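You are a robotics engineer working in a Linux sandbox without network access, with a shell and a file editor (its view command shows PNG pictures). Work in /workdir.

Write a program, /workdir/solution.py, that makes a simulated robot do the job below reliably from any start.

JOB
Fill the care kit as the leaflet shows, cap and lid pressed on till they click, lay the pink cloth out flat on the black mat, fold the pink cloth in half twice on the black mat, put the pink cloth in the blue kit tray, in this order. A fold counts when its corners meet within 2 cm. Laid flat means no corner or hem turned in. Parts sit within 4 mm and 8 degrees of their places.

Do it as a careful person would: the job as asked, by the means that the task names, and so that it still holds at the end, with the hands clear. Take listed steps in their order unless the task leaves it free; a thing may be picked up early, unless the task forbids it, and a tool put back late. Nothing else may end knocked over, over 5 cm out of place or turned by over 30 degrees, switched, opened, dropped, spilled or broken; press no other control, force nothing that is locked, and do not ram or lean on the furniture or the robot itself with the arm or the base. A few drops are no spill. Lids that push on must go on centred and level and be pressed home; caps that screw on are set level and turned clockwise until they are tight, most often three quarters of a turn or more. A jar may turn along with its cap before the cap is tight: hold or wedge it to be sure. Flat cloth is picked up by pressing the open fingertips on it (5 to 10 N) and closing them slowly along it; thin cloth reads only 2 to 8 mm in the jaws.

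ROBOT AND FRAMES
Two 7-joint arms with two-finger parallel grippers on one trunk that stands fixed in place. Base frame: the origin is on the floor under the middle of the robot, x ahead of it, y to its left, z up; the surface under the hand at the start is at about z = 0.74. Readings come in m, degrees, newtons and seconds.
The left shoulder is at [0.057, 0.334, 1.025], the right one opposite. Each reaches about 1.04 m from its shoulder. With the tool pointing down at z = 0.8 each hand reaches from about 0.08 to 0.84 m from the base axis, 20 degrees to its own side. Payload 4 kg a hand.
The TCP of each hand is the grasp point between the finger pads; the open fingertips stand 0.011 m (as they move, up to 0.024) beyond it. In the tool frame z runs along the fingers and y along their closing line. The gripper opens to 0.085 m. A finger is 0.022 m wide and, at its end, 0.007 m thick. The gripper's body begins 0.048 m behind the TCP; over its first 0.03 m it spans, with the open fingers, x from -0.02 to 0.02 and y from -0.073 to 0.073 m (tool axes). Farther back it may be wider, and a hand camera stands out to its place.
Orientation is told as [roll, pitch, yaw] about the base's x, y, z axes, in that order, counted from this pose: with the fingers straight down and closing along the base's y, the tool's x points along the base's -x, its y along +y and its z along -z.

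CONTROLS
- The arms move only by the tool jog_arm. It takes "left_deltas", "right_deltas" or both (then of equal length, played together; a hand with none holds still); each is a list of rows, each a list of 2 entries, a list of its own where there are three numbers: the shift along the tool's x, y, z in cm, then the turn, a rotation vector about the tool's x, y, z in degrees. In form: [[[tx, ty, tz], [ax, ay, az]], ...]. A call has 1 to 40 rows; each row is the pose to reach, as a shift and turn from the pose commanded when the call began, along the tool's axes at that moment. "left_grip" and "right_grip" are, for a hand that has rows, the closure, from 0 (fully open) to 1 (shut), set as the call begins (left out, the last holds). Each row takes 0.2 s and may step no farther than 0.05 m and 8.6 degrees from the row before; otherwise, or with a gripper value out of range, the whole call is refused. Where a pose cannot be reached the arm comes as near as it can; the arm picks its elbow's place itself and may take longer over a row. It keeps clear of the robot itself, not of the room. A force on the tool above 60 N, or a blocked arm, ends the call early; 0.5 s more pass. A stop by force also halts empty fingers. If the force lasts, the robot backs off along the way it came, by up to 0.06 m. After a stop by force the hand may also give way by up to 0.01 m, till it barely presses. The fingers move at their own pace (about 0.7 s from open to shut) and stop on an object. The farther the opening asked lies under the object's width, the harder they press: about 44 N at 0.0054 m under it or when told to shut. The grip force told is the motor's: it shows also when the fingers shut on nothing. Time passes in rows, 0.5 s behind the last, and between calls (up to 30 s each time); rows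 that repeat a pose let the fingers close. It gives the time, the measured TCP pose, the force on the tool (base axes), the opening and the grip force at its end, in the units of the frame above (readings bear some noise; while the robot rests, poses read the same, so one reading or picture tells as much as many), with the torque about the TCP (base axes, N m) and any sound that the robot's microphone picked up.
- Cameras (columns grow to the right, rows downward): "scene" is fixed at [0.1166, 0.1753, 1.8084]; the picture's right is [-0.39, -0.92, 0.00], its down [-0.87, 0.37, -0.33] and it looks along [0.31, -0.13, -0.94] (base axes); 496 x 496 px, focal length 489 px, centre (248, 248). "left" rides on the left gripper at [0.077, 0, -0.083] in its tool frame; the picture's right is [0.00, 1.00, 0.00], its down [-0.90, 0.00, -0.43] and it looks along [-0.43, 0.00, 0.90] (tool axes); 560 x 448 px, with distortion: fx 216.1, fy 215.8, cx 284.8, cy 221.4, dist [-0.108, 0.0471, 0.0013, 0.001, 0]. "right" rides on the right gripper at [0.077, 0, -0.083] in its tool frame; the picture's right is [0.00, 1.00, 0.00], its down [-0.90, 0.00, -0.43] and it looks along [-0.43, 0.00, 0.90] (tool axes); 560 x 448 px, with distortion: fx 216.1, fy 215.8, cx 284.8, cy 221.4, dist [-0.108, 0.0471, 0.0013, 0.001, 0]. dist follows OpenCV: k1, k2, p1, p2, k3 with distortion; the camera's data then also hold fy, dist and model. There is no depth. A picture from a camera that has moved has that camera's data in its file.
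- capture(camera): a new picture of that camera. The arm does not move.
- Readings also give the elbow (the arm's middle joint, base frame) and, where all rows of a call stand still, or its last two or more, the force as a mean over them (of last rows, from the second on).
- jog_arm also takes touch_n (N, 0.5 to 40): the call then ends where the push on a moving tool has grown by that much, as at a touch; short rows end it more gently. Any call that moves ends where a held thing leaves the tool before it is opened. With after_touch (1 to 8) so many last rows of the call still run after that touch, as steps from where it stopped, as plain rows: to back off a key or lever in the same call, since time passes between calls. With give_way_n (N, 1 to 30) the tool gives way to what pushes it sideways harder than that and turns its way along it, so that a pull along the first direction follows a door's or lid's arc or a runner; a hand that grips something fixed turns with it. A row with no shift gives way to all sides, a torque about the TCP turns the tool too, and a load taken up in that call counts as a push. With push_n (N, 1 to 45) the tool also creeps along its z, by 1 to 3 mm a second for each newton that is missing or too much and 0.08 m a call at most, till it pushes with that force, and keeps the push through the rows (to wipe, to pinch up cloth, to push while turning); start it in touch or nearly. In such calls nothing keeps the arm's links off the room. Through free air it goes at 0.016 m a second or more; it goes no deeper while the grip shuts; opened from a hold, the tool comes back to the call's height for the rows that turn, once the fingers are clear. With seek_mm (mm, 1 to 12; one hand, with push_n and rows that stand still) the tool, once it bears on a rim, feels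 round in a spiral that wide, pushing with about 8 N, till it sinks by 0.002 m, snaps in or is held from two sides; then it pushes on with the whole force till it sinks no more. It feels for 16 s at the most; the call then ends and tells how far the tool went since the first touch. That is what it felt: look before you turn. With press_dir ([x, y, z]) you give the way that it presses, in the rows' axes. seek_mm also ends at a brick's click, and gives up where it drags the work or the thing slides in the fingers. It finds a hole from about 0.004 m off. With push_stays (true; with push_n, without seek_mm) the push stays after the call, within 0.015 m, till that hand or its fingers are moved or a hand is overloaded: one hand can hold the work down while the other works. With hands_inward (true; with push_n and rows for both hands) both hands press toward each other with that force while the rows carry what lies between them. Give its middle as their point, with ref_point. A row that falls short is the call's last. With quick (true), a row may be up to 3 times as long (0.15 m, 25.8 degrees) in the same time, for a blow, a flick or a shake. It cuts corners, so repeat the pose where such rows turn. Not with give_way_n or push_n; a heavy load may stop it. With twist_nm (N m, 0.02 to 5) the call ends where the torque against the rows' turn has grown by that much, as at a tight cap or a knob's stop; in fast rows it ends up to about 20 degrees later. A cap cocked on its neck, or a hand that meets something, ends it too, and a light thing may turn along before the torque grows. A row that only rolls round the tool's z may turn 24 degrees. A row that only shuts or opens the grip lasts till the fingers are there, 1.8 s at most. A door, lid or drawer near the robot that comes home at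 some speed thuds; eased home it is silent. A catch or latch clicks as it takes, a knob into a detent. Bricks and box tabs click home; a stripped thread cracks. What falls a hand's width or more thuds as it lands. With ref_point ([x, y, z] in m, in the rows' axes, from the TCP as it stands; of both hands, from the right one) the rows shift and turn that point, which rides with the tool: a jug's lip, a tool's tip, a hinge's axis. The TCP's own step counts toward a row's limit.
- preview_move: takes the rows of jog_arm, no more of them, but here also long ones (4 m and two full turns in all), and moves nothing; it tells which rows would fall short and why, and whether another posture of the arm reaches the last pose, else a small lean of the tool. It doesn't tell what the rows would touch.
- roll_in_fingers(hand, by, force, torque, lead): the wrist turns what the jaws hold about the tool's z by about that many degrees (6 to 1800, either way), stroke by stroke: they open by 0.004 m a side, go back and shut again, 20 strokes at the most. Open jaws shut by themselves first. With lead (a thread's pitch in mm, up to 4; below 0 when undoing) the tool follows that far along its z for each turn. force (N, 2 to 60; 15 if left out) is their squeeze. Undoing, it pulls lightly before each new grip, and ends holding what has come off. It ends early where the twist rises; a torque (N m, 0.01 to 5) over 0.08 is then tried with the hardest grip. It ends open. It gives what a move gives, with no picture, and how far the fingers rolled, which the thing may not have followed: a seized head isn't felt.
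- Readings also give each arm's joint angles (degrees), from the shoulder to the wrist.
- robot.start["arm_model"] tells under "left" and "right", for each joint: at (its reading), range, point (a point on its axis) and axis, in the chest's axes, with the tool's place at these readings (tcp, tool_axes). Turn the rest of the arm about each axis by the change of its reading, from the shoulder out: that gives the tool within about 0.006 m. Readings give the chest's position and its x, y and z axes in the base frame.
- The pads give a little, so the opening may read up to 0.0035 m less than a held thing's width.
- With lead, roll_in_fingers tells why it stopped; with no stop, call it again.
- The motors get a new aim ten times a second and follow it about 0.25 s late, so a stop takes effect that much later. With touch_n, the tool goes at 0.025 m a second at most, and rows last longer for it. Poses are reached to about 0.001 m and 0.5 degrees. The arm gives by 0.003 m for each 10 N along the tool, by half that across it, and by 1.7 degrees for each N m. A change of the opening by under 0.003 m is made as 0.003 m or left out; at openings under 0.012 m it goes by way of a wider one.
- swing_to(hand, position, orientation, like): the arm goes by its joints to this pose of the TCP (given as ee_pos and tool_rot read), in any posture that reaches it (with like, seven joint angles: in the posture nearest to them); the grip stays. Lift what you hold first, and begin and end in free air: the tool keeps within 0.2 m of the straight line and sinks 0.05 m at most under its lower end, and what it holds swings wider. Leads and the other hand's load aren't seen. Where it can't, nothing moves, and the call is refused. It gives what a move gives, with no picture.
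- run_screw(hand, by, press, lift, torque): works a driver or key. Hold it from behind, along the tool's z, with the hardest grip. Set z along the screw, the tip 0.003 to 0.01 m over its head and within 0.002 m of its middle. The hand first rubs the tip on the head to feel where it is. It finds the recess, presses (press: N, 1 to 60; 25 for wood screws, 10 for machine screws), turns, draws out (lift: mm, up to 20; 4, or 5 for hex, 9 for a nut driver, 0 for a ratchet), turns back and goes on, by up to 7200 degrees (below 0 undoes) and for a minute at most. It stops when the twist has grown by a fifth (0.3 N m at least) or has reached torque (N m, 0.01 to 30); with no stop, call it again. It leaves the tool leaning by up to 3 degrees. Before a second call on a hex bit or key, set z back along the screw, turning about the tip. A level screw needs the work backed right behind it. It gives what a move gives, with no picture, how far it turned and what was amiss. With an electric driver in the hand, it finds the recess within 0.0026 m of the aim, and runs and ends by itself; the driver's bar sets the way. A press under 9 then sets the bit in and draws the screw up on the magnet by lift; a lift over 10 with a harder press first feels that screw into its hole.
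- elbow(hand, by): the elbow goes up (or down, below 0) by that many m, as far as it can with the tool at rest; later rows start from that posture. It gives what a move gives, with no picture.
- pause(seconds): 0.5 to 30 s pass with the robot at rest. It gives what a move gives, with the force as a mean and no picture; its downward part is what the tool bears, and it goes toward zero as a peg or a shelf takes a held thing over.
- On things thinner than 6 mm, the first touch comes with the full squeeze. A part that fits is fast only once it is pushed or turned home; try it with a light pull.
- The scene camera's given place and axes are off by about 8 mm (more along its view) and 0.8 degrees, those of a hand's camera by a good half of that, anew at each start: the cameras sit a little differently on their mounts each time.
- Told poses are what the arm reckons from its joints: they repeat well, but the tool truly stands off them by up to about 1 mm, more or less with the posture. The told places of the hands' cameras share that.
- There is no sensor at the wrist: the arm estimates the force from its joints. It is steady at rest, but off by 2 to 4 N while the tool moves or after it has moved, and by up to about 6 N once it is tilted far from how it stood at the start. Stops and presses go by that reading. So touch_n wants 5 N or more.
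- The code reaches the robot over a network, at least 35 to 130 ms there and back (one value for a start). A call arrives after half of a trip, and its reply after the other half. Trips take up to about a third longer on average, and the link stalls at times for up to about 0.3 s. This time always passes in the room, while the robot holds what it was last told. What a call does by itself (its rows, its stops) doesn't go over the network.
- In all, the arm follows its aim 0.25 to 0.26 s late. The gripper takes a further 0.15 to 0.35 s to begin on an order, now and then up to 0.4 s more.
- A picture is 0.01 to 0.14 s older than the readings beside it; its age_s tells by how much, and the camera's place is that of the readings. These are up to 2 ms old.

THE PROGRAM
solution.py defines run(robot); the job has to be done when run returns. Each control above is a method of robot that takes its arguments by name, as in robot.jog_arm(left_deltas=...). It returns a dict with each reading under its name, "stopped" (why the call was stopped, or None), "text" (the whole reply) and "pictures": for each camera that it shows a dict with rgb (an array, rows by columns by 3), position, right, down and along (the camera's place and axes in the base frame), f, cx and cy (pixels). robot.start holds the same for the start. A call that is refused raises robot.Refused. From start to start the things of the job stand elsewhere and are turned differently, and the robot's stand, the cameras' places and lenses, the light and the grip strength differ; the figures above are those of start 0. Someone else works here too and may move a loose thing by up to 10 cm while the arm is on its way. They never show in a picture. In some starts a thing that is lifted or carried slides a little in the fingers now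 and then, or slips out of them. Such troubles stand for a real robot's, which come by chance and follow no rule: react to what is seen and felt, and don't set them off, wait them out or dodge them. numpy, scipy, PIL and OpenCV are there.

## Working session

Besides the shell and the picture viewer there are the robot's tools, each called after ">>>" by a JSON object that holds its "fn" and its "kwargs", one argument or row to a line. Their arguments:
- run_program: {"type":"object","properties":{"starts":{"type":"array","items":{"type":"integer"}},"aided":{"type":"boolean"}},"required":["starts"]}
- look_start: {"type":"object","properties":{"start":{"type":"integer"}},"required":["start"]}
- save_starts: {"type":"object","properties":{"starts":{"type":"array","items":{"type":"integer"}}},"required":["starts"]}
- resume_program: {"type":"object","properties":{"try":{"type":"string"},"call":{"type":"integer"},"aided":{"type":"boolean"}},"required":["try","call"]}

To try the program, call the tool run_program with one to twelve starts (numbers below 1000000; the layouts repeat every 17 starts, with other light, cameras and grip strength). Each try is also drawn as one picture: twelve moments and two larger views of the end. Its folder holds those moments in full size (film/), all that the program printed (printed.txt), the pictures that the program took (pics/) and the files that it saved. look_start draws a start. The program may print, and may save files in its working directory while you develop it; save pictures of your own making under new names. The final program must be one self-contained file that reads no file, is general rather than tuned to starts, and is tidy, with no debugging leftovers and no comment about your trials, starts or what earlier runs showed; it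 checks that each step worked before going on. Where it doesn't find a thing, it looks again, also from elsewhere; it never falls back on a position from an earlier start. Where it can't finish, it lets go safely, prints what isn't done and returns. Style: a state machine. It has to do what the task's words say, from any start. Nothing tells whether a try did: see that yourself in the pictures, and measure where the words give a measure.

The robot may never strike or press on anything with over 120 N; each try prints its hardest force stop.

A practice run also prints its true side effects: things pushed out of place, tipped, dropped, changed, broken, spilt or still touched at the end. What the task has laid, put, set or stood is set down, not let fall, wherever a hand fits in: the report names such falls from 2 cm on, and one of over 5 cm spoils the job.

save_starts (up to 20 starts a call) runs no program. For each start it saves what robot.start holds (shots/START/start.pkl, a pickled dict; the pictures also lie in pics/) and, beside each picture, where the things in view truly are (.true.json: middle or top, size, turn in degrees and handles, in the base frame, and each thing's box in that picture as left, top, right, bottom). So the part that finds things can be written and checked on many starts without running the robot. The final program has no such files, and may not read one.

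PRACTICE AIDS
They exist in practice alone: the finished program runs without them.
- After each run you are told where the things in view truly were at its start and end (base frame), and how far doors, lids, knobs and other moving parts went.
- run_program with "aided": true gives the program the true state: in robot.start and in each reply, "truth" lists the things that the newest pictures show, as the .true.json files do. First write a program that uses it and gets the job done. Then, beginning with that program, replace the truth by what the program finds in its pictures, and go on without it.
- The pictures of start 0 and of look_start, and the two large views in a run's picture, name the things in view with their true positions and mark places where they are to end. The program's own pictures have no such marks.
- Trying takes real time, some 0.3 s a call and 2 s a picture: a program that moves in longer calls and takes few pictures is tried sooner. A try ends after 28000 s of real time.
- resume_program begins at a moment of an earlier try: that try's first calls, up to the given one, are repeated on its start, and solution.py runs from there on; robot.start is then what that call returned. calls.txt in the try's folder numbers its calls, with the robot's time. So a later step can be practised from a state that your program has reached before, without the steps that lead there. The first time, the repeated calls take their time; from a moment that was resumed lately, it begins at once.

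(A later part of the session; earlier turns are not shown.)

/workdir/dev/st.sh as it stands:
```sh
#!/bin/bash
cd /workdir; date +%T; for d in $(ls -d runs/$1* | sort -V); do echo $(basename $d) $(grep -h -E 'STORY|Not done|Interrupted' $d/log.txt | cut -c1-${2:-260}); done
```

>>> {"fn": "run_program", "kwargs": {
  "starts": [18,19,24,23,27,30,32,33,21,29,25,28],
  "aided": true
}}

```text
start 18: the program ran to its end; ended at 306 s after 154 calls; force stops 0; side effects: none; picture: runs/081_start18/film.png
truly, at the start (base frame, m): blue mist bottle middle [0.639, -0.586, 0.784], turned -159.0 degrees; red dust blower middle [0.722, -0.47, 0.784], turned 14.0 degrees; silver polish tin middle [0.545, -0.452, 0.755], turned -79.0 degrees; brown dropper bottle middle [0.488, -0.604, 0.774], turned -97.0 degrees; green swab tube middle [0.77, -0.336, 0.773], turned 16.0 degrees; yellow port brush middle [0.413, -0.551, 0.77], turned 40.0 degrees; orange pump cap middle [0.761, -0.395, 0.754], turned -22.0 degrees; purple tin lid middle [0.464, -0.476, 0.745], turned 53.0 degrees; pink cloth middle [0.831, 0.167, 0.76], its own corners [[0.852, 0.049, 0.764], [0.859, 0.172, 0.743], [0.851, 0.291, 0.741], [0.747, 0.094, 0.741]], 32% lying open; black mat top [0.582, 0.08, 0.74], turned -90.0 degrees; kit case top [0.622, -0.26, 0.744], turned -90.0 degrees; pocketed middle frame middle [0.597, -0.675, 0.756], turned -90.0 degrees; wide parts rest middle [0.597, -0.725, 0.746], turned -90.0 degrees; copper backed screen middle [0.597, -0.775, 0.754], turned -90.0 degrees; blue kit tray middle [0.575, -0.26, 0.752], turned -90.0 degrees; black loudspeaker middle [0.555, -0.861, 0.756], turned -90.0 degrees
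truly, at the end (base frame, m): blue mist bottle middle [0.639, -0.586, 0.784], turned -159.0 degrees; red dust blower middle [0.722, -0.47, 0.784], turned 14.0 degrees; silver polish tin middle [0.545, -0.452, 0.755], turned -79.0 degrees; brown dropper bottle middle [0.488, -0.604, 0.774], turned -97.0 degrees; green swab tube middle [0.77, -0.336, 0.773], turned 16.0 degrees; yellow port brush middle [0.413, -0.551, 0.77], turned 40.0 degrees; orange pump cap middle [0.761, -0.395, 0.754], turned -22.0 degrees; purple tin lid middle [0.464, -0.476, 0.745], turned 53.0 degrees; pink cloth middle [0.616, -0.247, 0.748], its own corners [[0.546, -0.177, 0.745], [0.543, -0.175, 0.745], [0.548, -0.184, 0.749], [0.551, -0.186, 0.745]], 28% lying open; black mat top [0.582, 0.08, 0.74], turned -90.0 degrees; kit case top [0.622, -0.26, 0.744], turned -90.0 degrees; blue kit tray middle [0.574, -0.26, 0.752], turned -90.0 degrees; care kit leaflet middle [0.916, -0.226, 0.873], turned -86.0 degrees

start 19: the program ran to its end; ended at 278 s after 134 calls; force stops 0; side effects: none; picture: runs/081_start19/film.png
truly, at the start (base frame, m): blue mist bottle middle [0.28, -0.267, 0.784], turned -163.0 degrees; red dust blower middle [0.71, -0.289, 0.784], turned 144.0 degrees; silver polish tin middle [0.548, -0.338, 0.755], turned -1.0 degrees; brown dropper bottle middle [0.395, -0.37, 0.774], turned 178.0 degrees; green swab tube middle [0.798, -0.335, 0.773], turned 42.0 degrees; yellow port brush middle [0.572, -0.26, 0.77], turned -81.0 degrees; orange pump cap middle [0.325, -0.25, 0.754], turned 180.0 degrees; purple tin lid middle [0.44, -0.256, 0.745], turned -171.0 degrees; pink cloth middle [0.828, 0.312, 0.758], its own corners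 [[0.852, 0.197, 0.759], [0.85, 0.306, 0.741], [0.872, 0.452, 0.741], [0.739, 0.272, 0.741]], 33% lying open; black mat top [0.482, 0.23, 0.74], turned -90.0 degrees; kit case top [0.522, -0.11, 0.744], turned -90.0 degrees; blue kit tray middle [0.475, -0.11, 0.752], turned -90.0 degrees; pocketed middle frame middle [0.497, -0.525, 0.756], turned -90.0 degrees; care kit leaflet middle [0.796, -0.019, 0.873], turned -93.0 degrees; wide parts rest middle [0.497, -0.575, 0.746], turned -90.0 degrees; copper backed screen middle [0.497, -0.625, 0.754], turned -90.0 degrees
truly, at the end (base frame, m): blue mist bottle middle [0.28, -0.267, 0.784], turned -163.0 degrees; red dust blower middle [0.71, -0.289, 0.784], turned 144.0 degrees; silver polish tin middle [0.548, -0.338, 0.755], turned -1.0 degrees; brown dropper bottle middle [0.395, -0.37, 0.774], turned 178.0 degrees; green swab tube middle [0.798, -0.335, 0.773], turned 42.0 degrees; yellow port brush middle [0.572, -0.26, 0.77], turned -81.0 degrees; orange pump cap middle [0.325, -0.25, 0.754], turned 180.0 degrees; purple tin lid middle [0.44, -0.256, 0.745], turned -171.0 degrees; pink cloth middle [0.502, 0.252, 0.741], its own corners [[0.619, 0.079, 0.741], [0.677, 0.37, 0.744], [0.386, 0.423, 0.741], [0.326, 0.135, 0.741]], 100% lying open; black mat top [0.482, 0.23, 0.74], turned -90.0 degrees; kit case top [0.522, -0.11, 0.744], turned -90.0 degrees; pocketed middle frame middle [0.497, -0.525, 0.756], turned -90.0 degrees; wide parts rest middle [0.497, -0.575, 0.746], turned -90.0 degrees; copper backed screen middle [0.497, -0.625, 0.754], turned -90.0 degrees; care kit leaflet middle [0.796, -0.019, 0.873], turned -93.0 degrees; blue kit tray middle [0.475, -0.11, 0.752], turned -90.0 degrees

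start 24: the program ran to its end; ended at 353 s after 175 calls; force stops 0; side effects: none; picture: runs/081_start24/film.png
truly, at the start (base frame, m): blue mist bottle middle [0.324, -0.234, 0.784], turned 68.0 degrees; red dust blower middle [0.413, -0.37, 0.784], turned -85.0 degrees; silver polish tin middle [0.631, -0.39, 0.755], turned -41.0 degrees; brown dropper bottle middle [0.426, -0.211, 0.774], turned -167.0 degrees; green swab tube middle [0.523, -0.309, 0.773], turned 111.0 degrees; yellow port brush middle [0.483, -0.362, 0.77], turned 118.0 degrees; orange pump cap middle [0.473, -0.301, 0.754], turned 45.0 degrees; purple tin lid middle [0.547, -0.244, 0.745], turned 81.0 degrees; pink cloth middle [0.862, 0.344, 0.761], its own corners [[0.897, 0.232, 0.752], [0.886, 0.342, 0.741], [0.912, 0.476, 0.741], [0.769, 0.304, 0.741]], 31% lying open; black mat top [0.482, 0.28, 0.74], turned -90.0 degrees; kit case top [0.522, -0.06, 0.744], turned -90.0 degrees; pocketed middle frame middle [0.497, -0.475, 0.756], turned -90.0 degrees; wide parts rest middle [0.497, -0.525, 0.746], turned -90.0 degrees; care kit leaflet middle [0.788, -0.079, 0.873], turned -89.0 degrees; copper backed screen middle [0.497, -0.575, 0.754], turned -90.0 degrees; blue kit tray middle [0.475, -0.06, 0.752], turned -90.0 degrees
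truly, at the end (base frame, m): blue mist bottle middle [0.324, -0.234, 0.784], turned 68.0 degrees; red dust blower middle [0.413, -0.37, 0.784], turned -85.0 degrees; silver polish tin middle [0.631, -0.39, 0.755], turned -41.0 degrees; brown dropper bottle middle [0.426, -0.211, 0.774], turned -167.0 degrees; green swab tube middle [0.523, -0.309, 0.773], turned 111.0 degrees; yellow port brush middle [0.483, -0.362, 0.77], turned 118.0 degrees; orange pump cap middle [0.473, -0.301, 0.754], turned 45.0 degrees; purple tin lid middle [0.547, -0.244, 0.745], turned 81.0 degrees; pink cloth middle [0.527, -0.06, 0.751], its own corners [[0.465, 0.019, 0.745], [0.458, 0.019, 0.745], [0.456, -0.006, 0.747], [0.47, 0.005, 0.745]], 26% lying open; black mat top [0.482, 0.28, 0.74], turned -90.0 degrees; kit case top [0.522, -0.06, 0.744], turned -90.0 degrees; blue kit tray middle [0.475, -0.06, 0.752], turned -90.0 degrees; pocketed middle frame middle [0.497, -0.475, 0.756], turned -90.0 degrees; wide parts rest middle [0.497, -0.525, 0.746], turned -90.0 degrees; copper backed screen middle [0.497, -0.575, 0.754], turned -90.0 degrees; care kit leaflet middle [0.788, -0.079, 0.873], turned -89.0 degrees

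start 23: the program ran to its end; ended at 346 s after 166 calls; force stops 0; side effects: none; picture: runs/081_start23/film.png
truly, at the start (base frame, m): blue mist bottle middle [0.586, -0.287, 0.784], turned 28.0 degrees; red dust blower middle [0.652, -0.44, 0.784], turned -96.0 degrees; silver polish tin middle [0.735, -0.428, 0.755], turned 74.0 degrees; brown dropper bottle middle [0.643, -0.256, 0.774], turned -45.0 degrees; green swab tube middle [0.421, -0.387, 0.773], turned 37.0 degrees; yellow port brush middle [0.515, -0.356, 0.77], turned 163.0 degrees; orange pump cap middle [0.465, -0.431, 0.754], turned -83.0 degrees; purple tin lid middle [0.457, -0.255, 0.745], turned 7.0 degrees; pink cloth middle [0.96, 0.333, 0.761], its own corners [[1.028, 0.234, 0.753], [0.98, 0.332, 0.74], [0.984, 0.478, 0.742], [0.868, 0.281, 0.741]], 32% lying open; black mat top [0.582, 0.23, 0.74], turned -90.0 degrees; kit case top [0.622, -0.11, 0.744], turned -90.0 degrees; blue kit tray middle [0.575, -0.11, 0.752], turned -90.0 degrees; pocketed middle frame middle [0.597, -0.525, 0.756], turned -90.0 degrees; care kit leaflet middle [0.884, -0.18, 0.873], turned -93.0 degrees
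truly, at the end (base frame, m): blue mist bottle middle [0.586, -0.287, 0.784], turned 28.0 degrees; red dust blower middle [0.652, -0.44, 0.784], turned -96.0 degrees; silver polish tin middle [0.735, -0.428, 0.755], turned 74.0 degrees; brown dropper bottle middle [0.643, -0.256, 0.774], turned -45.0 degrees; green swab tube middle [0.421, -0.387, 0.773], turned 37.0 degrees; yellow port brush middle [0.515, -0.356, 0.77], turned 163.0 degrees; orange pump cap middle [0.465, -0.431, 0.754], turned -83.0 degrees; purple tin lid middle [0.457, -0.255, 0.745], turned 7.0 degrees; pink cloth middle [0.62, -0.109, 0.749], its own corners [[0.545, -0.036, 0.745], [0.55, -0.034, 0.746], [0.548, -0.049, 0.747], [0.56, -0.048, 0.745]], 27% lying open; black mat top [0.582, 0.23, 0.74], turned -90.0 degrees; kit case top [0.622, -0.11, 0.744], turned -90.0 degrees; blue kit tray middle [0.575, -0.11, 0.752], turned -90.0 degrees; pocketed middle frame middle [0.597, -0.525, 0.756], turned -90.0 degrees; care kit leaflet middle [0.884, -0.18, 0.873], turned -93.0 degrees; wide parts rest middle [0.597, -0.575, 0.746], turned -90.0 degrees; copper backed screen middle [0.597, -0.625, 0.754], turned -90.0 degrees

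start 27: the program ran to its end; ended at 254 s after 125 calls; force stops 0; side effects: none; picture: runs/081_start27/film.png
truly, at the start (base frame, m): blue mist bottle middle [0.547, -0.444, 0.784], turned 53.0 degrees; red dust blower middle [0.597, -0.54, 0.784], turned 103.0 degrees; silver polish tin middle [0.37, -0.381, 0.755], turned 77.0 degrees; brown dropper bottle middle [0.44, -0.344, 0.774], turned -90.0 degrees; green swab tube middle [0.519, -0.361, 0.773], turned 179.0 degrees; yellow port brush middle [0.394, -0.519, 0.77], turned -75.0 degrees; orange pump cap middle [0.426, -0.392, 0.754], turned 166.0 degrees; purple tin lid middle [0.459, -0.462, 0.745], turned 105.0 degrees; pink cloth middle [0.722, 0.238, 0.76], its own corners [[0.793, 0.149, 0.759], [0.749, 0.243, 0.742], [0.746, 0.331, 0.741], [0.647, 0.175, 0.741]], 27% lying open; black mat top [0.482, 0.13, 0.74], turned -90.0 degrees; kit case top [0.522, -0.21, 0.744], turned -90.0 degrees; blue kit tray middle [0.475, -0.21, 0.752], turned -90.0 degrees; pocketed middle frame middle [0.497, -0.625, 0.756], turned -90.0 degrees; care kit leaflet middle [0.782, -0.197, 0.873], turned -85.0 degrees; wide parts rest middle [0.497, -0.675, 0.746], turned -90.0 degrees; copper backed screen middle [0.497, -0.725, 0.754], turned -90.0 degrees
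truly, at the end (base frame, m): blue mist bottle middle [0.547, -0.444, 0.784], turned 53.0 degrees; red dust blower middle [0.597, -0.54, 0.784], turned 103.0 degrees; silver polish tin middle [0.37, -0.381, 0.755], turned 77.0 degrees; brown dropper bottle middle [0.44, -0.344, 0.774], turned -90.0 degrees; green swab tube middle [0.519, -0.361, 0.773], turned 179.0 degrees; yellow port brush middle [0.394, -0.519, 0.77], turned -75.0 degrees; orange pump cap middle [0.426, -0.392, 0.754], turned 166.0 degrees; purple tin lid middle [0.459, -0.462, 0.745], turned 105.0 degrees; pink cloth middle [0.514, 0.081, 0.747], its own corners [[0.517, 0.159, 0.741], [0.545, 0.185, 0.77], [0.424, 0.134, 0.741], [0.412, 0.125, 0.742]], 32% lying open; black mat top [0.482, 0.13, 0.74], turned -90.0 degrees; kit case top [0.522, -0.21, 0.744], turned -90.0 degrees; blue kit tray middle [0.475, -0.21, 0.752], turned -90.0 degrees; pocketed middle frame middle [0.497, -0.625, 0.756], turned -90.0 degrees; wide parts rest middle [0.497, -0.675, 0.746], turned -90.0 degrees

start 30: the program ran to its end; ended at 274 s after 130 calls; force stops 0; side effects: none; picture: runs/081_start30/film.png
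truly, at the start (base frame, m): blue mist bottle middle [0.414, -0.303, 0.784], turned -168.0 degrees; red dust blower middle [0.722, -0.327, 0.784], turned 10.0 degrees; silver polish tin middle [0.465, -0.237, 0.755], turned -38.0 degrees; brown dropper bottle middle [0.58, -0.281, 0.774], turned -66.0 degrees; green swab tube middle [0.382, -0.113, 0.773], turned -156.0 degrees; yellow port brush middle [0.647, -0.263, 0.77], turned -47.0 degrees; orange pump cap middle [0.575, -0.377, 0.754], turned -152.0 degrees; purple tin lid middle [0.489, -0.345, 0.745], turned 131.0 degrees; pink cloth middle [0.9, 0.337, 0.762], its own corners [[0.965, 0.258, 0.758], [0.909, 0.336, 0.74], [0.902, 0.441, 0.758], [0.836, 0.232, 0.741]], 30% lying open; black mat top [0.582, 0.28, 0.74], turned -90.0 degrees; kit case top [0.622, -0.06, 0.744], turned -90.0 degrees; blue kit tray middle [0.575, -0.06, 0.752], turned -90.0 degrees; pocketed middle frame middle [0.597, -0.475, 0.756], turned -90.0 degrees; care kit leaflet middle [0.873, -0.004, 0.873], turned -79.0 degrees; wide parts rest middle [0.597, -0.525, 0.746], turned -90.0 degrees
truly, at the end (base frame, m): blue mist bottle middle [0.414, -0.303, 0.784], turned -168.0 degrees; red dust blower middle [0.722, -0.327, 0.784], turned 10.0 degrees; silver polish tin middle [0.465, -0.237, 0.755], turned -38.0 degrees; brown dropper bottle middle [0.58, -0.281, 0.774], turned -66.0 degrees; green swab tube middle [0.382, -0.113, 0.773], turned -156.0 degrees; yellow port brush middle [0.647, -0.263, 0.77], turned -47.0 degrees; orange pump cap middle [0.575, -0.377, 0.754], turned -152.0 degrees; purple tin lid middle [0.489, -0.345, 0.745], turned 131.0 degrees; pink cloth middle [0.56, 0.307, 0.741], its own corners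 [[0.465, 0.118, 0.741], [0.744, 0.217, 0.746], [0.655, 0.495, 0.741], [0.378, 0.401, 0.741]], 100% lying open; black mat top [0.582, 0.28, 0.74], turned -90.0 degrees; kit case top [0.622, -0.06, 0.744], turned -90.0 degrees; blue kit tray middle [0.575, -0.06, 0.752], turned -90.0 degrees; pocketed middle frame middle [0.597, -0.475, 0.756], turned -90.0 degrees; wide parts rest middle [0.597, -0.525, 0.746], turned -90.0 degrees; copper backed screen middle [0.597, -0.575, 0.754], turned -90.0 degrees; care kit leaflet middle [0.873, -0.004, 0.873], turned -79.0 degrees

start 32: the program ran to its end; ended at 275 s after 122 calls; force stops 0; side effects: none; picture: runs/081_start32/film.png
truly, at the start (base frame, m): blue mist bottle middle [0.567, -0.511, 0.784], turned 21.0 degrees; red dust blower middle [0.749, -0.408, 0.784], turned 55.0 degrees; silver polish tin middle [0.517, -0.391, 0.755], turned 47.0 degrees; brown dropper bottle middle [0.45, -0.441, 0.774], turned 30.0 degrees; green swab tube middle [0.416, -0.379, 0.773], turned -53.0 degrees; yellow port brush middle [0.63, -0.511, 0.77], turned -146.0 degrees; orange pump cap middle [0.615, -0.423, 0.754], turned 147.0 degrees; purple tin lid middle [0.449, -0.508, 0.745], turned -88.0 degrees; pink cloth middle [0.945, 0.246, 0.761], its own corners [[0.934, 0.134, 0.747], [0.957, 0.247, 0.74], [0.996, 0.334, 0.749], [0.838, 0.192, 0.741]], 31% lying open; black mat top [0.582, 0.13, 0.74], turned -90.0 degrees; kit case top [0.622, -0.21, 0.744], turned -90.0 degrees; blue kit tray middle [0.575, -0.21, 0.752], turned -90.0 degrees
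truly, at the end (base frame, m): blue mist bottle middle [0.567, -0.511, 0.784], turned 21.0 degrees; red dust blower middle [0.749, -0.408, 0.784], turned 55.0 degrees; silver polish tin middle [0.517, -0.391, 0.755], turned 47.0 degrees; brown dropper bottle middle [0.45, -0.441, 0.774], turned 30.0 degrees; green swab tube middle [0.416, -0.379, 0.773], turned -53.0 degrees; yellow port brush middle [0.63, -0.511, 0.77], turned -146.0 degrees; orange pump cap middle [0.615, -0.423, 0.754], turned 147.0 degrees; purple tin lid middle [0.449, -0.508, 0.745], turned -88.0 degrees; pink cloth middle [0.945, 0.246, 0.761], its own corners [[0.934, 0.134, 0.747], [0.957, 0.247, 0.74], [0.996, 0.334, 0.749], [0.838, 0.192, 0.741]], 31% lying open; black mat top [0.582, 0.13, 0.74], turned -90.0 degrees; kit case top [0.622, -0.21, 0.744], turned -90.0 degrees; blue kit tray middle [0.575, -0.21, 0.752], turned -90.0 degrees; pocketed middle frame middle [0.597, -0.625, 0.756], turned -90.0 degrees

start 33: the program ran to its end; ended at 305 s after 151 calls; force stops 0; side effects: none; picture: runs/081_start33/film.png
truly, at the start (base frame, m): blue mist bottle middle [0.272, -0.573, 0.784], turned 11.0 degrees; red dust blower middle [0.515, -0.448, 0.784], turned 177.0 degrees; silver polish tin middle [0.275, -0.458, 0.755], turned -63.0 degrees; brown dropper bottle middle [0.399, -0.407, 0.774], turned 155.0 degrees; green swab tube middle [0.582, -0.399, 0.773], turned -68.0 degrees; yellow port brush middle [0.44, -0.506, 0.77], turned -65.0 degrees; orange pump cap middle [0.391, -0.458, 0.754], turned -70.0 degrees; purple tin lid middle [0.362, -0.528, 0.745], turned 7.0 degrees; pink cloth middle [0.716, 0.1, 0.761], its own corners [[0.788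, 0.025, 0.748], [0.738, 0.111, 0.743], [0.696, 0.21, 0.741], [0.672, 0.021, 0.742]], 29% lying open; black mat top [0.432, 0.08, 0.74], turned -90.0 degrees; kit case top [0.472, -0.26, 0.744], turned -90.0 degrees; blue kit tray middle [0.425, -0.26, 0.752], turned -90.0 degrees; care kit leaflet middle [0.731, -0.249, 0.873], turned -84.0 degrees; pocketed middle frame middle [0.447, -0.675, 0.756], turned -90.0 degrees; wide parts rest middle [0.447, -0.725, 0.746], turned -90.0 degrees; copper backed screen middle [0.447, -0.775, 0.754], turned -90.0 degrees
truly, at the end (base frame, m): blue mist bottle middle [0.272, -0.573, 0.784], turned 11.0 degrees; red dust blower middle [0.515, -0.448, 0.784], turned 177.0 degrees; silver polish tin middle [0.275, -0.458, 0.755], turned -63.0 degrees; brown dropper bottle middle [0.399, -0.407, 0.774], turned 155.0 degrees; green swab tube middle [0.582, -0.399, 0.773], turned -68.0 degrees; yellow port brush middle [0.44, -0.506, 0.77], turned -65.0 degrees; orange pump cap middle [0.391, -0.458, 0.754], turned -70.0 degrees; purple tin lid middle [0.362, -0.528, 0.745], turned 7.0 degrees; pink cloth middle [0.436, 0.014, 0.745], its own corners [[0.386, 0.102, 0.741], [0.352, 0.064, 0.741], [0.362, 0.083, 0.741], [0.373, 0.069, 0.741]], 28% lying open; black mat top [0.432, 0.08, 0.74], turned -90.0 degrees; kit case top [0.472, -0.26, 0.744], turned -90.0 degrees; blue kit tray middle [0.425, -0.26, 0.752], turned -90.0 degrees; pocketed middle frame middle [0.447, -0.675, 0.756], turned -90.0 degrees; care kit leaflet middle [0.731, -0.249, 0.873], turned -84.0 degrees

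start 21: the program ran to its end; ended at 300 s after 150 calls; force stops 0; side effects: none; picture: runs/081_start21/film.png
truly, at the start (base frame, m): blue mist bottle middle [0.667, -0.325, 0.784], turned 26.0 degrees; red dust blower middle [0.36, -0.464, 0.784], turned -122.0 degrees; silver polish tin middle [0.509, -0.419, 0.755], turned -106.0 degrees; brown dropper bottle middle [0.722, -0.363, 0.774], turned 138.0 degrees; green swab tube middle [0.343, -0.313, 0.773], turned 98.0 degrees; yellow port brush middle [0.407, -0.317, 0.77], turned -125.0 degrees; orange pump cap middle [0.391, -0.373, 0.754], turned 13.0 degrees; purple tin lid middle [0.433, -0.427, 0.745], turned 180.0 degrees; pink cloth middle [0.724, 0.288, 0.76], its own corners [[0.809, 0.225, 0.753], [0.75, 0.307, 0.741], [0.715, 0.411, 0.741], [0.663, 0.206, 0.741]], 31% lying open; black mat top [0.432, 0.18, 0.74], turned -90.0 degrees; kit case top [0.472, -0.16, 0.744], turned -90.0 degrees; pocketed middle frame middle [0.447, -0.575, 0.756], turned -90.0 degrees; care kit leaflet middle [0.756, -0.023, 0.873], turned -92.0 degrees; wide parts rest middle [0.447, -0.625, 0.746], turned -90.0 degrees; blue kit tray middle [0.425, -0.16, 0.752], turned -90.0 degrees; copper backed screen middle [0.447, -0.675, 0.754], turned -90.0 degrees
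truly, at the end (base frame, m): blue mist bottle middle [0.667, -0.325, 0.784], turned 26.0 degrees; red dust blower middle [0.36, -0.464, 0.784], turned -122.0 degrees; silver polish tin middle [0.509, -0.419, 0.755], turned -106.0 degrees; brown dropper bottle middle [0.722, -0.363, 0.774], turned 138.0 degrees; green swab tube middle [0.343, -0.313, 0.773], turned 98.0 degrees; yellow port brush middle [0.407, -0.317, 0.77], turned -125.0 degrees; orange pump cap middle [0.391, -0.373, 0.754], turned 13.0 degrees; purple tin lid middle [0.433, -0.427, 0.745], turned 180.0 degrees; pink cloth middle [0.472, -0.158, 0.747], its own corners [[0.409, -0.084, 0.745], [0.4, -0.083, 0.745], [0.399, -0.096, 0.748], [0.41, -0.096, 0.745]], 28% lying open; black mat top [0.432, 0.18, 0.74], turned -90.0 degrees; kit case top [0.472, -0.16, 0.744], turned -90.0 degrees; blue kit tray middle [0.425, -0.16, 0.752], turned -90.0 degrees; pocketed middle frame middle [0.447, -0.575, 0.756], turned -90.0 degrees; wide parts rest middle [0.447, -0.625, 0.746], turned -90.0 degrees; care kit leaflet middle [0.756, -0.023, 0.873], turned -92.0 degrees; copper backed screen middle [0.447, -0.675, 0.754], turned -90.0 degrees

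start 29: the program ran to its end; ended at 310 s after 155 calls; force stops 0; side effects: none; picture: runs/081_start29/film.png
truly, at the start (base frame, m): blue mist bottle middle [0.566, -0.272, 0.784], turned -126.0 degrees; red dust blower middle [0.46, -0.328, 0.784], turned 35.0 degrees; silver polish tin middle [0.444, -0.408, 0.755], turned 92.0 degrees; brown dropper bottle middle [0.299, -0.151, 0.774], turned -7.0 degrees; green swab tube middle [0.317, -0.41, 0.773], turned -74.0 degrees; yellow port brush middle [0.734, -0.315, 0.77], turned -111.0 degrees; orange pump cap middle [0.662, -0.205, 0.754], turned -152.0 degrees; purple tin lid middle [0.599, -0.349, 0.745], turned -19.0 degrees; pink cloth middle [0.851, 0.3, 0.76], its own corners [[0.894, 0.207, 0.777], [0.865, 0.294, 0.741], [0.86, 0.417, 0.741], [0.784, 0.211, 0.741]], 31% lying open; black mat top [0.482, 0.23, 0.74], turned -90.0 degrees; kit case top [0.522, -0.11, 0.744], turned -90.0 degrees; blue kit tray middle [0.475, -0.11, 0.752], turned -90.0 degrees; care kit leaflet middle [0.809, -0.058, 0.873], turned -93.0 degrees; pocketed middle frame middle [0.497, -0.525, 0.756], turned -90.0 degrees
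truly, at the end (base frame, m): blue mist bottle middle [0.566, -0.272, 0.784], turned -126.0 degrees; red dust blower middle [0.46, -0.328, 0.784], turned 35.0 degrees; silver polish tin middle [0.444, -0.408, 0.755], turned 92.0 degrees; brown dropper bottle middle [0.299, -0.151, 0.774], turned -7.0 degrees; green swab tube middle [0.317, -0.41, 0.773], turned -74.0 degrees; yellow port brush middle [0.734, -0.315, 0.77], turned -111.0 degrees; orange pump cap middle [0.662, -0.205, 0.754], turned -152.0 degrees; purple tin lid middle [0.599, -0.349, 0.745], turned -19.0 degrees; pink cloth middle [0.511, -0.111, 0.746], its own corners [[0.442, -0.038, 0.745], [0.437, -0.039, 0.745], [0.436, -0.051, 0.747], [0.439, -0.051, 0.745]], 26% lying open; black mat top [0.482, 0.23, 0.74], turned -90.0 degrees; kit case top [0.522, -0.11, 0.744], turned -90.0 degrees; blue kit tray middle [0.475, -0.11, 0.752], turned -90.0 degrees; pocketed middle frame middle [0.497, -0.525, 0.756], turned -90.0 degrees; wide parts rest middle [0.497, -0.575, 0.746], turned -90.0 degrees; copper backed screen middle [0.497, -0.625, 0.754], turned -90.0 degrees; care kit leaflet middle [0.809, -0.058, 0.873], turned -93.0 degrees

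start 25: the program ran to its end; ended at 301 s after 148 calls; force stops 0; side effects: none; picture: runs/081_start25/film.png
truly, at the start (base frame, m): blue mist bottle middle [0.402, -0.414, 0.784], turned -170.0 degrees; red dust blower middle [0.828, -0.475, 0.784], turned -179.0 degrees; silver polish tin middle [0.51, -0.429, 0.755], turned 70.0 degrees; brown dropper bottle middle [0.594, -0.489, 0.774], turned 94.0 degrees; green swab tube middle [0.481, -0.512, 0.773], turned 101.0 degrees; yellow port brush middle [0.425, -0.539, 0.77], turned 131.0 degrees; orange pump cap middle [0.721, -0.572, 0.754], turned -76.0 degrees; purple tin lid middle [0.676, -0.473, 0.745], turned -156.0 degrees; pink cloth middle [0.903, 0.204, 0.759], its own corners [[0.99, 0.128, 0.76], [0.929, 0.21, 0.743], [0.917, 0.307, 0.762], [0.836, 0.125, 0.741]], 28% lying open; black mat top [0.582, 0.08, 0.74], turned -90.0 degrees; kit case top [0.622, -0.26, 0.744], turned -90.0 degrees; blue kit tray middle [0.575, -0.26, 0.752], turned -90.0 degrees; pocketed middle frame middle [0.597, -0.675, 0.756], turned -90.0 degrees
truly, at the end (base frame, m): blue mist bottle middle [0.402, -0.414, 0.784], turned -170.0 degrees; red dust blower middle [0.828, -0.475, 0.784], turned -179.0 degrees; silver polish tin middle [0.51, -0.429, 0.755], turned 70.0 degrees; brown dropper bottle middle [0.594, -0.489, 0.774], turned 94.0 degrees; green swab tube middle [0.481, -0.512, 0.773], turned 101.0 degrees; yellow port brush middle [0.425, -0.539, 0.77], turned 131.0 degrees; orange pump cap middle [0.721, -0.572, 0.754], turned -76.0 degrees; purple tin lid middle [0.676, -0.473, 0.745], turned -156.0 degrees; pink cloth middle [0.61, -0.273, 0.747], its own corners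 [[0.533, -0.209, 0.745], [0.531, -0.208, 0.746], [0.532, -0.213, 0.748], [0.541, -0.216, 0.744]], 26% lying open; black mat top [0.582, 0.08, 0.74], turned -90.0 degrees; kit case top [0.622, -0.26, 0.744], turned -90.0 degrees; blue kit tray middle [0.575, -0.26, 0.752], turned -90.0 degrees; care kit leaflet middle [0.93, -0.197, 0.873], turned -84.0 degrees

start 28: the program ran to its end; ended at 336 s after 168 calls; force stops 0; side effects: none; picture: runs/081_start28/film.png
truly, at the start (base frame, m): blue mist bottle middle [0.368, -0.262, 0.784], turned -133.0 degrees; red dust blower middle [0.824, -0.315, 0.784], turned 137.0 degrees; silver polish tin middle [0.478, -0.392, 0.755], turned -115.0 degrees; brown dropper bottle middle [0.466, -0.25, 0.774], turned -156.0 degrees; green swab tube middle [0.539, -0.226, 0.773], turned 137.0 degrees; yellow port brush middle [0.374, -0.356, 0.77], turned 154.0 degrees; orange pump cap middle [0.637, -0.395, 0.754], turned 55.0 degrees; purple tin lid middle [0.616, -0.252, 0.745], turned -87.0 degrees; pink cloth middle [0.857, 0.332, 0.757], its own corners [[0.945, 0.227, 0.744], [0.908, 0.349, 0.743], [0.922, 0.438, 0.741], [0.73, 0.319, 0.741]], 37% lying open; black mat top [0.532, 0.28, 0.74], turned -90.0 degrees; kit case top [0.572, -0.06, 0.744], turned -90.0 degrees; pocketed middle frame middle [0.547, -0.475, 0.756], turned -90.0 degrees; wide parts rest middle [0.547, -0.525, 0.746], turned -90.0 degrees; blue kit tray middle [0.525, -0.06, 0.752], turned -90.0 degrees; copper backed screen middle [0.547, -0.575, 0.754], turned -90.0 degrees; black loudspeaker middle [0.505, -0.661, 0.756], turned -90.0 degrees
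truly, at the end (base frame, m): blue mist bottle middle [0.368, -0.262, 0.784], turned -133.0 degrees; red dust blower middle [0.824, -0.315, 0.784], turned 137.0 degrees; silver polish tin middle [0.478, -0.392, 0.755], turned -115.0 degrees; brown dropper bottle middle [0.466, -0.25, 0.774], turned -156.0 degrees; green swab tube middle [0.539, -0.226, 0.773], turned 137.0 degrees; yellow port brush middle [0.374, -0.356, 0.77], turned 154.0 degrees; orange pump cap middle [0.637, -0.395, 0.754], turned 55.0 degrees; purple tin lid middle [0.616, -0.252, 0.745], turned -87.0 degrees; pink cloth middle [0.573, -0.058, 0.749], its own corners [[0.499, 0.014, 0.745], [0.504, 0.018, 0.745], [0.497, -0.001, 0.746], [0.515, 0.004, 0.745]], 28% lying open; black mat top [0.532, 0.28, 0.74], turned -90.0 degrees; kit case top [0.572, -0.06, 0.744], turned -90.0 degrees; blue kit tray middle [0.525, -0.06, 0.752], turned -90.0 degrees; pocketed middle frame middle [0.547, -0.475, 0.756], turned -90.0 degrees; wide parts rest middle [0.547, -0.525, 0.746], turned -90.0 degrees; copper backed screen middle [0.547, -0.575, 0.754], turned -90.0 degrees; care kit leaflet middle [0.862, 0.058, 0.873], turned -82.0 degrees
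```

```bash
cd /workdir && dev/st.sh 081 400; python3 dev/band.py 081
```

```text
07:56:48
081_start18 STORY 30 D 65 S 90 S 92 S 97 S 97 S 97 I 98 P1.9/2.4 J1.9/2.4 49 T-B[-3,1][0,-2] o5.5d0 h-0.1 h-0.1 P1.9/3.2 J1.9/3.2 24 all12 [-3,2][5,-7][9,1] F12.7 T2.7 23 all14 [-3,2][5,-9][2,-7]
081_start19 Not done: CAP STORY 32 D 76 S 90 S 96 S S 96 I 96 C 96 C 96 C 98 C 98 C 98 C 98 C
081_start21 STORY 29 D 61 S 83 S 91 S 97 C 95 S 98 P2.3/2.3 J2.3/2.3 49 T-B[-1,1][2,2] o3.5d0 h-0.7 h-1.3 P1.6/3.2 J2.0/2.9 24 all16 [-11,2][0,-10][-6,-1] F1.6 T1.6 26 all16 [-9,1][1,-12][-10,-12]
081_start23 STORY 32 D 65 S 79 S 84 S 97 C C 99 P2.3/2.0 J2.3/2.0 49 T-B[-2,0][3,2] o3.5d1.0 h0.6 h-0.3 P2.0/3.6 J2.0/4.3 24 all19 [8,3][15,-12][13,1] F2.0 T2.0 25 all19 [5,2][15,-12][3,-13]
081_start24 STORY 31 D 77 S S 97 S S 97 C 97 C 98 P2.5/1.9 J2.5/1.9 50 T-B[-2,-1][-1,-6] o3.5d0 h0.0 h0.3 P1.9/2.8 J1.9/2.5 25 all50 [-5,2][7,-9][42,-15] F1.9 T1.9 25 all27 [-7,0][5,-14][-9,-25]
081_start25 STORY 26 D 72 S 94 S 98 S 98 S 98 I 99 P2.5/2.5 J2.5/2.5 50 T-B[-2,0][6,7] o5.5d1.0 h-1.2 h-1.3 P2.0/3.2 J2.0/2.7 24 all39 [0,2][22,-30][3,0] F4.5 T1.5 16 all13 [-2,1][8,-7][-1,-4]
081_start27 STORY 25 D 78 S S 94 S 98 P2.0/2.0 J2.0/2.0 50 T-B[-1,6][-3,3] o3.5d0 h-1.2 h-1.1 P1.6/1.6 J1.6/1.6 31 all149 [28,26][-105,-34][-93,-25] REJECTED
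081_start28 STORY 25 D 74 S 87 S 89 S 94 S 95 S 95 I 98 C 98 P2.4/2.4 J2.4/2.4 49 T-B[-3,0][-1,-3] o5.5d1.0 h0.0 h-4.3 h0.3 P2.0/4.1 J2.0/4.4 24 all19 [7,6][17,-8][7,5] F2.0 T2.0 25 all20 [5,4][16,-10][-2,-15]
081_start29 STORY 31 D 69 S 90 S 92 S 92 S 99 C 99 C 99 P2.4/1.9 J2.4/1.9 50 T-B[-1,0][-2,0] o3.5d1.0 h-0.7 h-1.0 P1.9/2.7 J1.9/2.7 25 all14 [-4,0][-3,-12][7,-2] F4.1 T1.6 25 all14 [-5,-1][-3,-13][-6,-13]
081_start30 Not done: CAP STORY 30 D D 51 D 64 S 76 S 76 S 76 C 80 S S 97 C 98 C
081_start32 Not done: CAP STORY 32 D 32 D 32 D 32 D 32 D 32 D 32 D 32 D
081_start33 STORY 28 D 51 D 67 S 97 C 98 P2.4/2.4 J2.4/2.4 49 T-B[-2,-1][0,0] o5.5d0 h-0.3 h-4.5 h-3.7 h-1.8 P3.6/0.0 43 T-B[2,5][2,2] REJECTED h-3.9 h0.9 P4.3/3.6 J4.3/4.3 26 all51 [-34,-38][-13,-33][-24,-19] REJECTED
```

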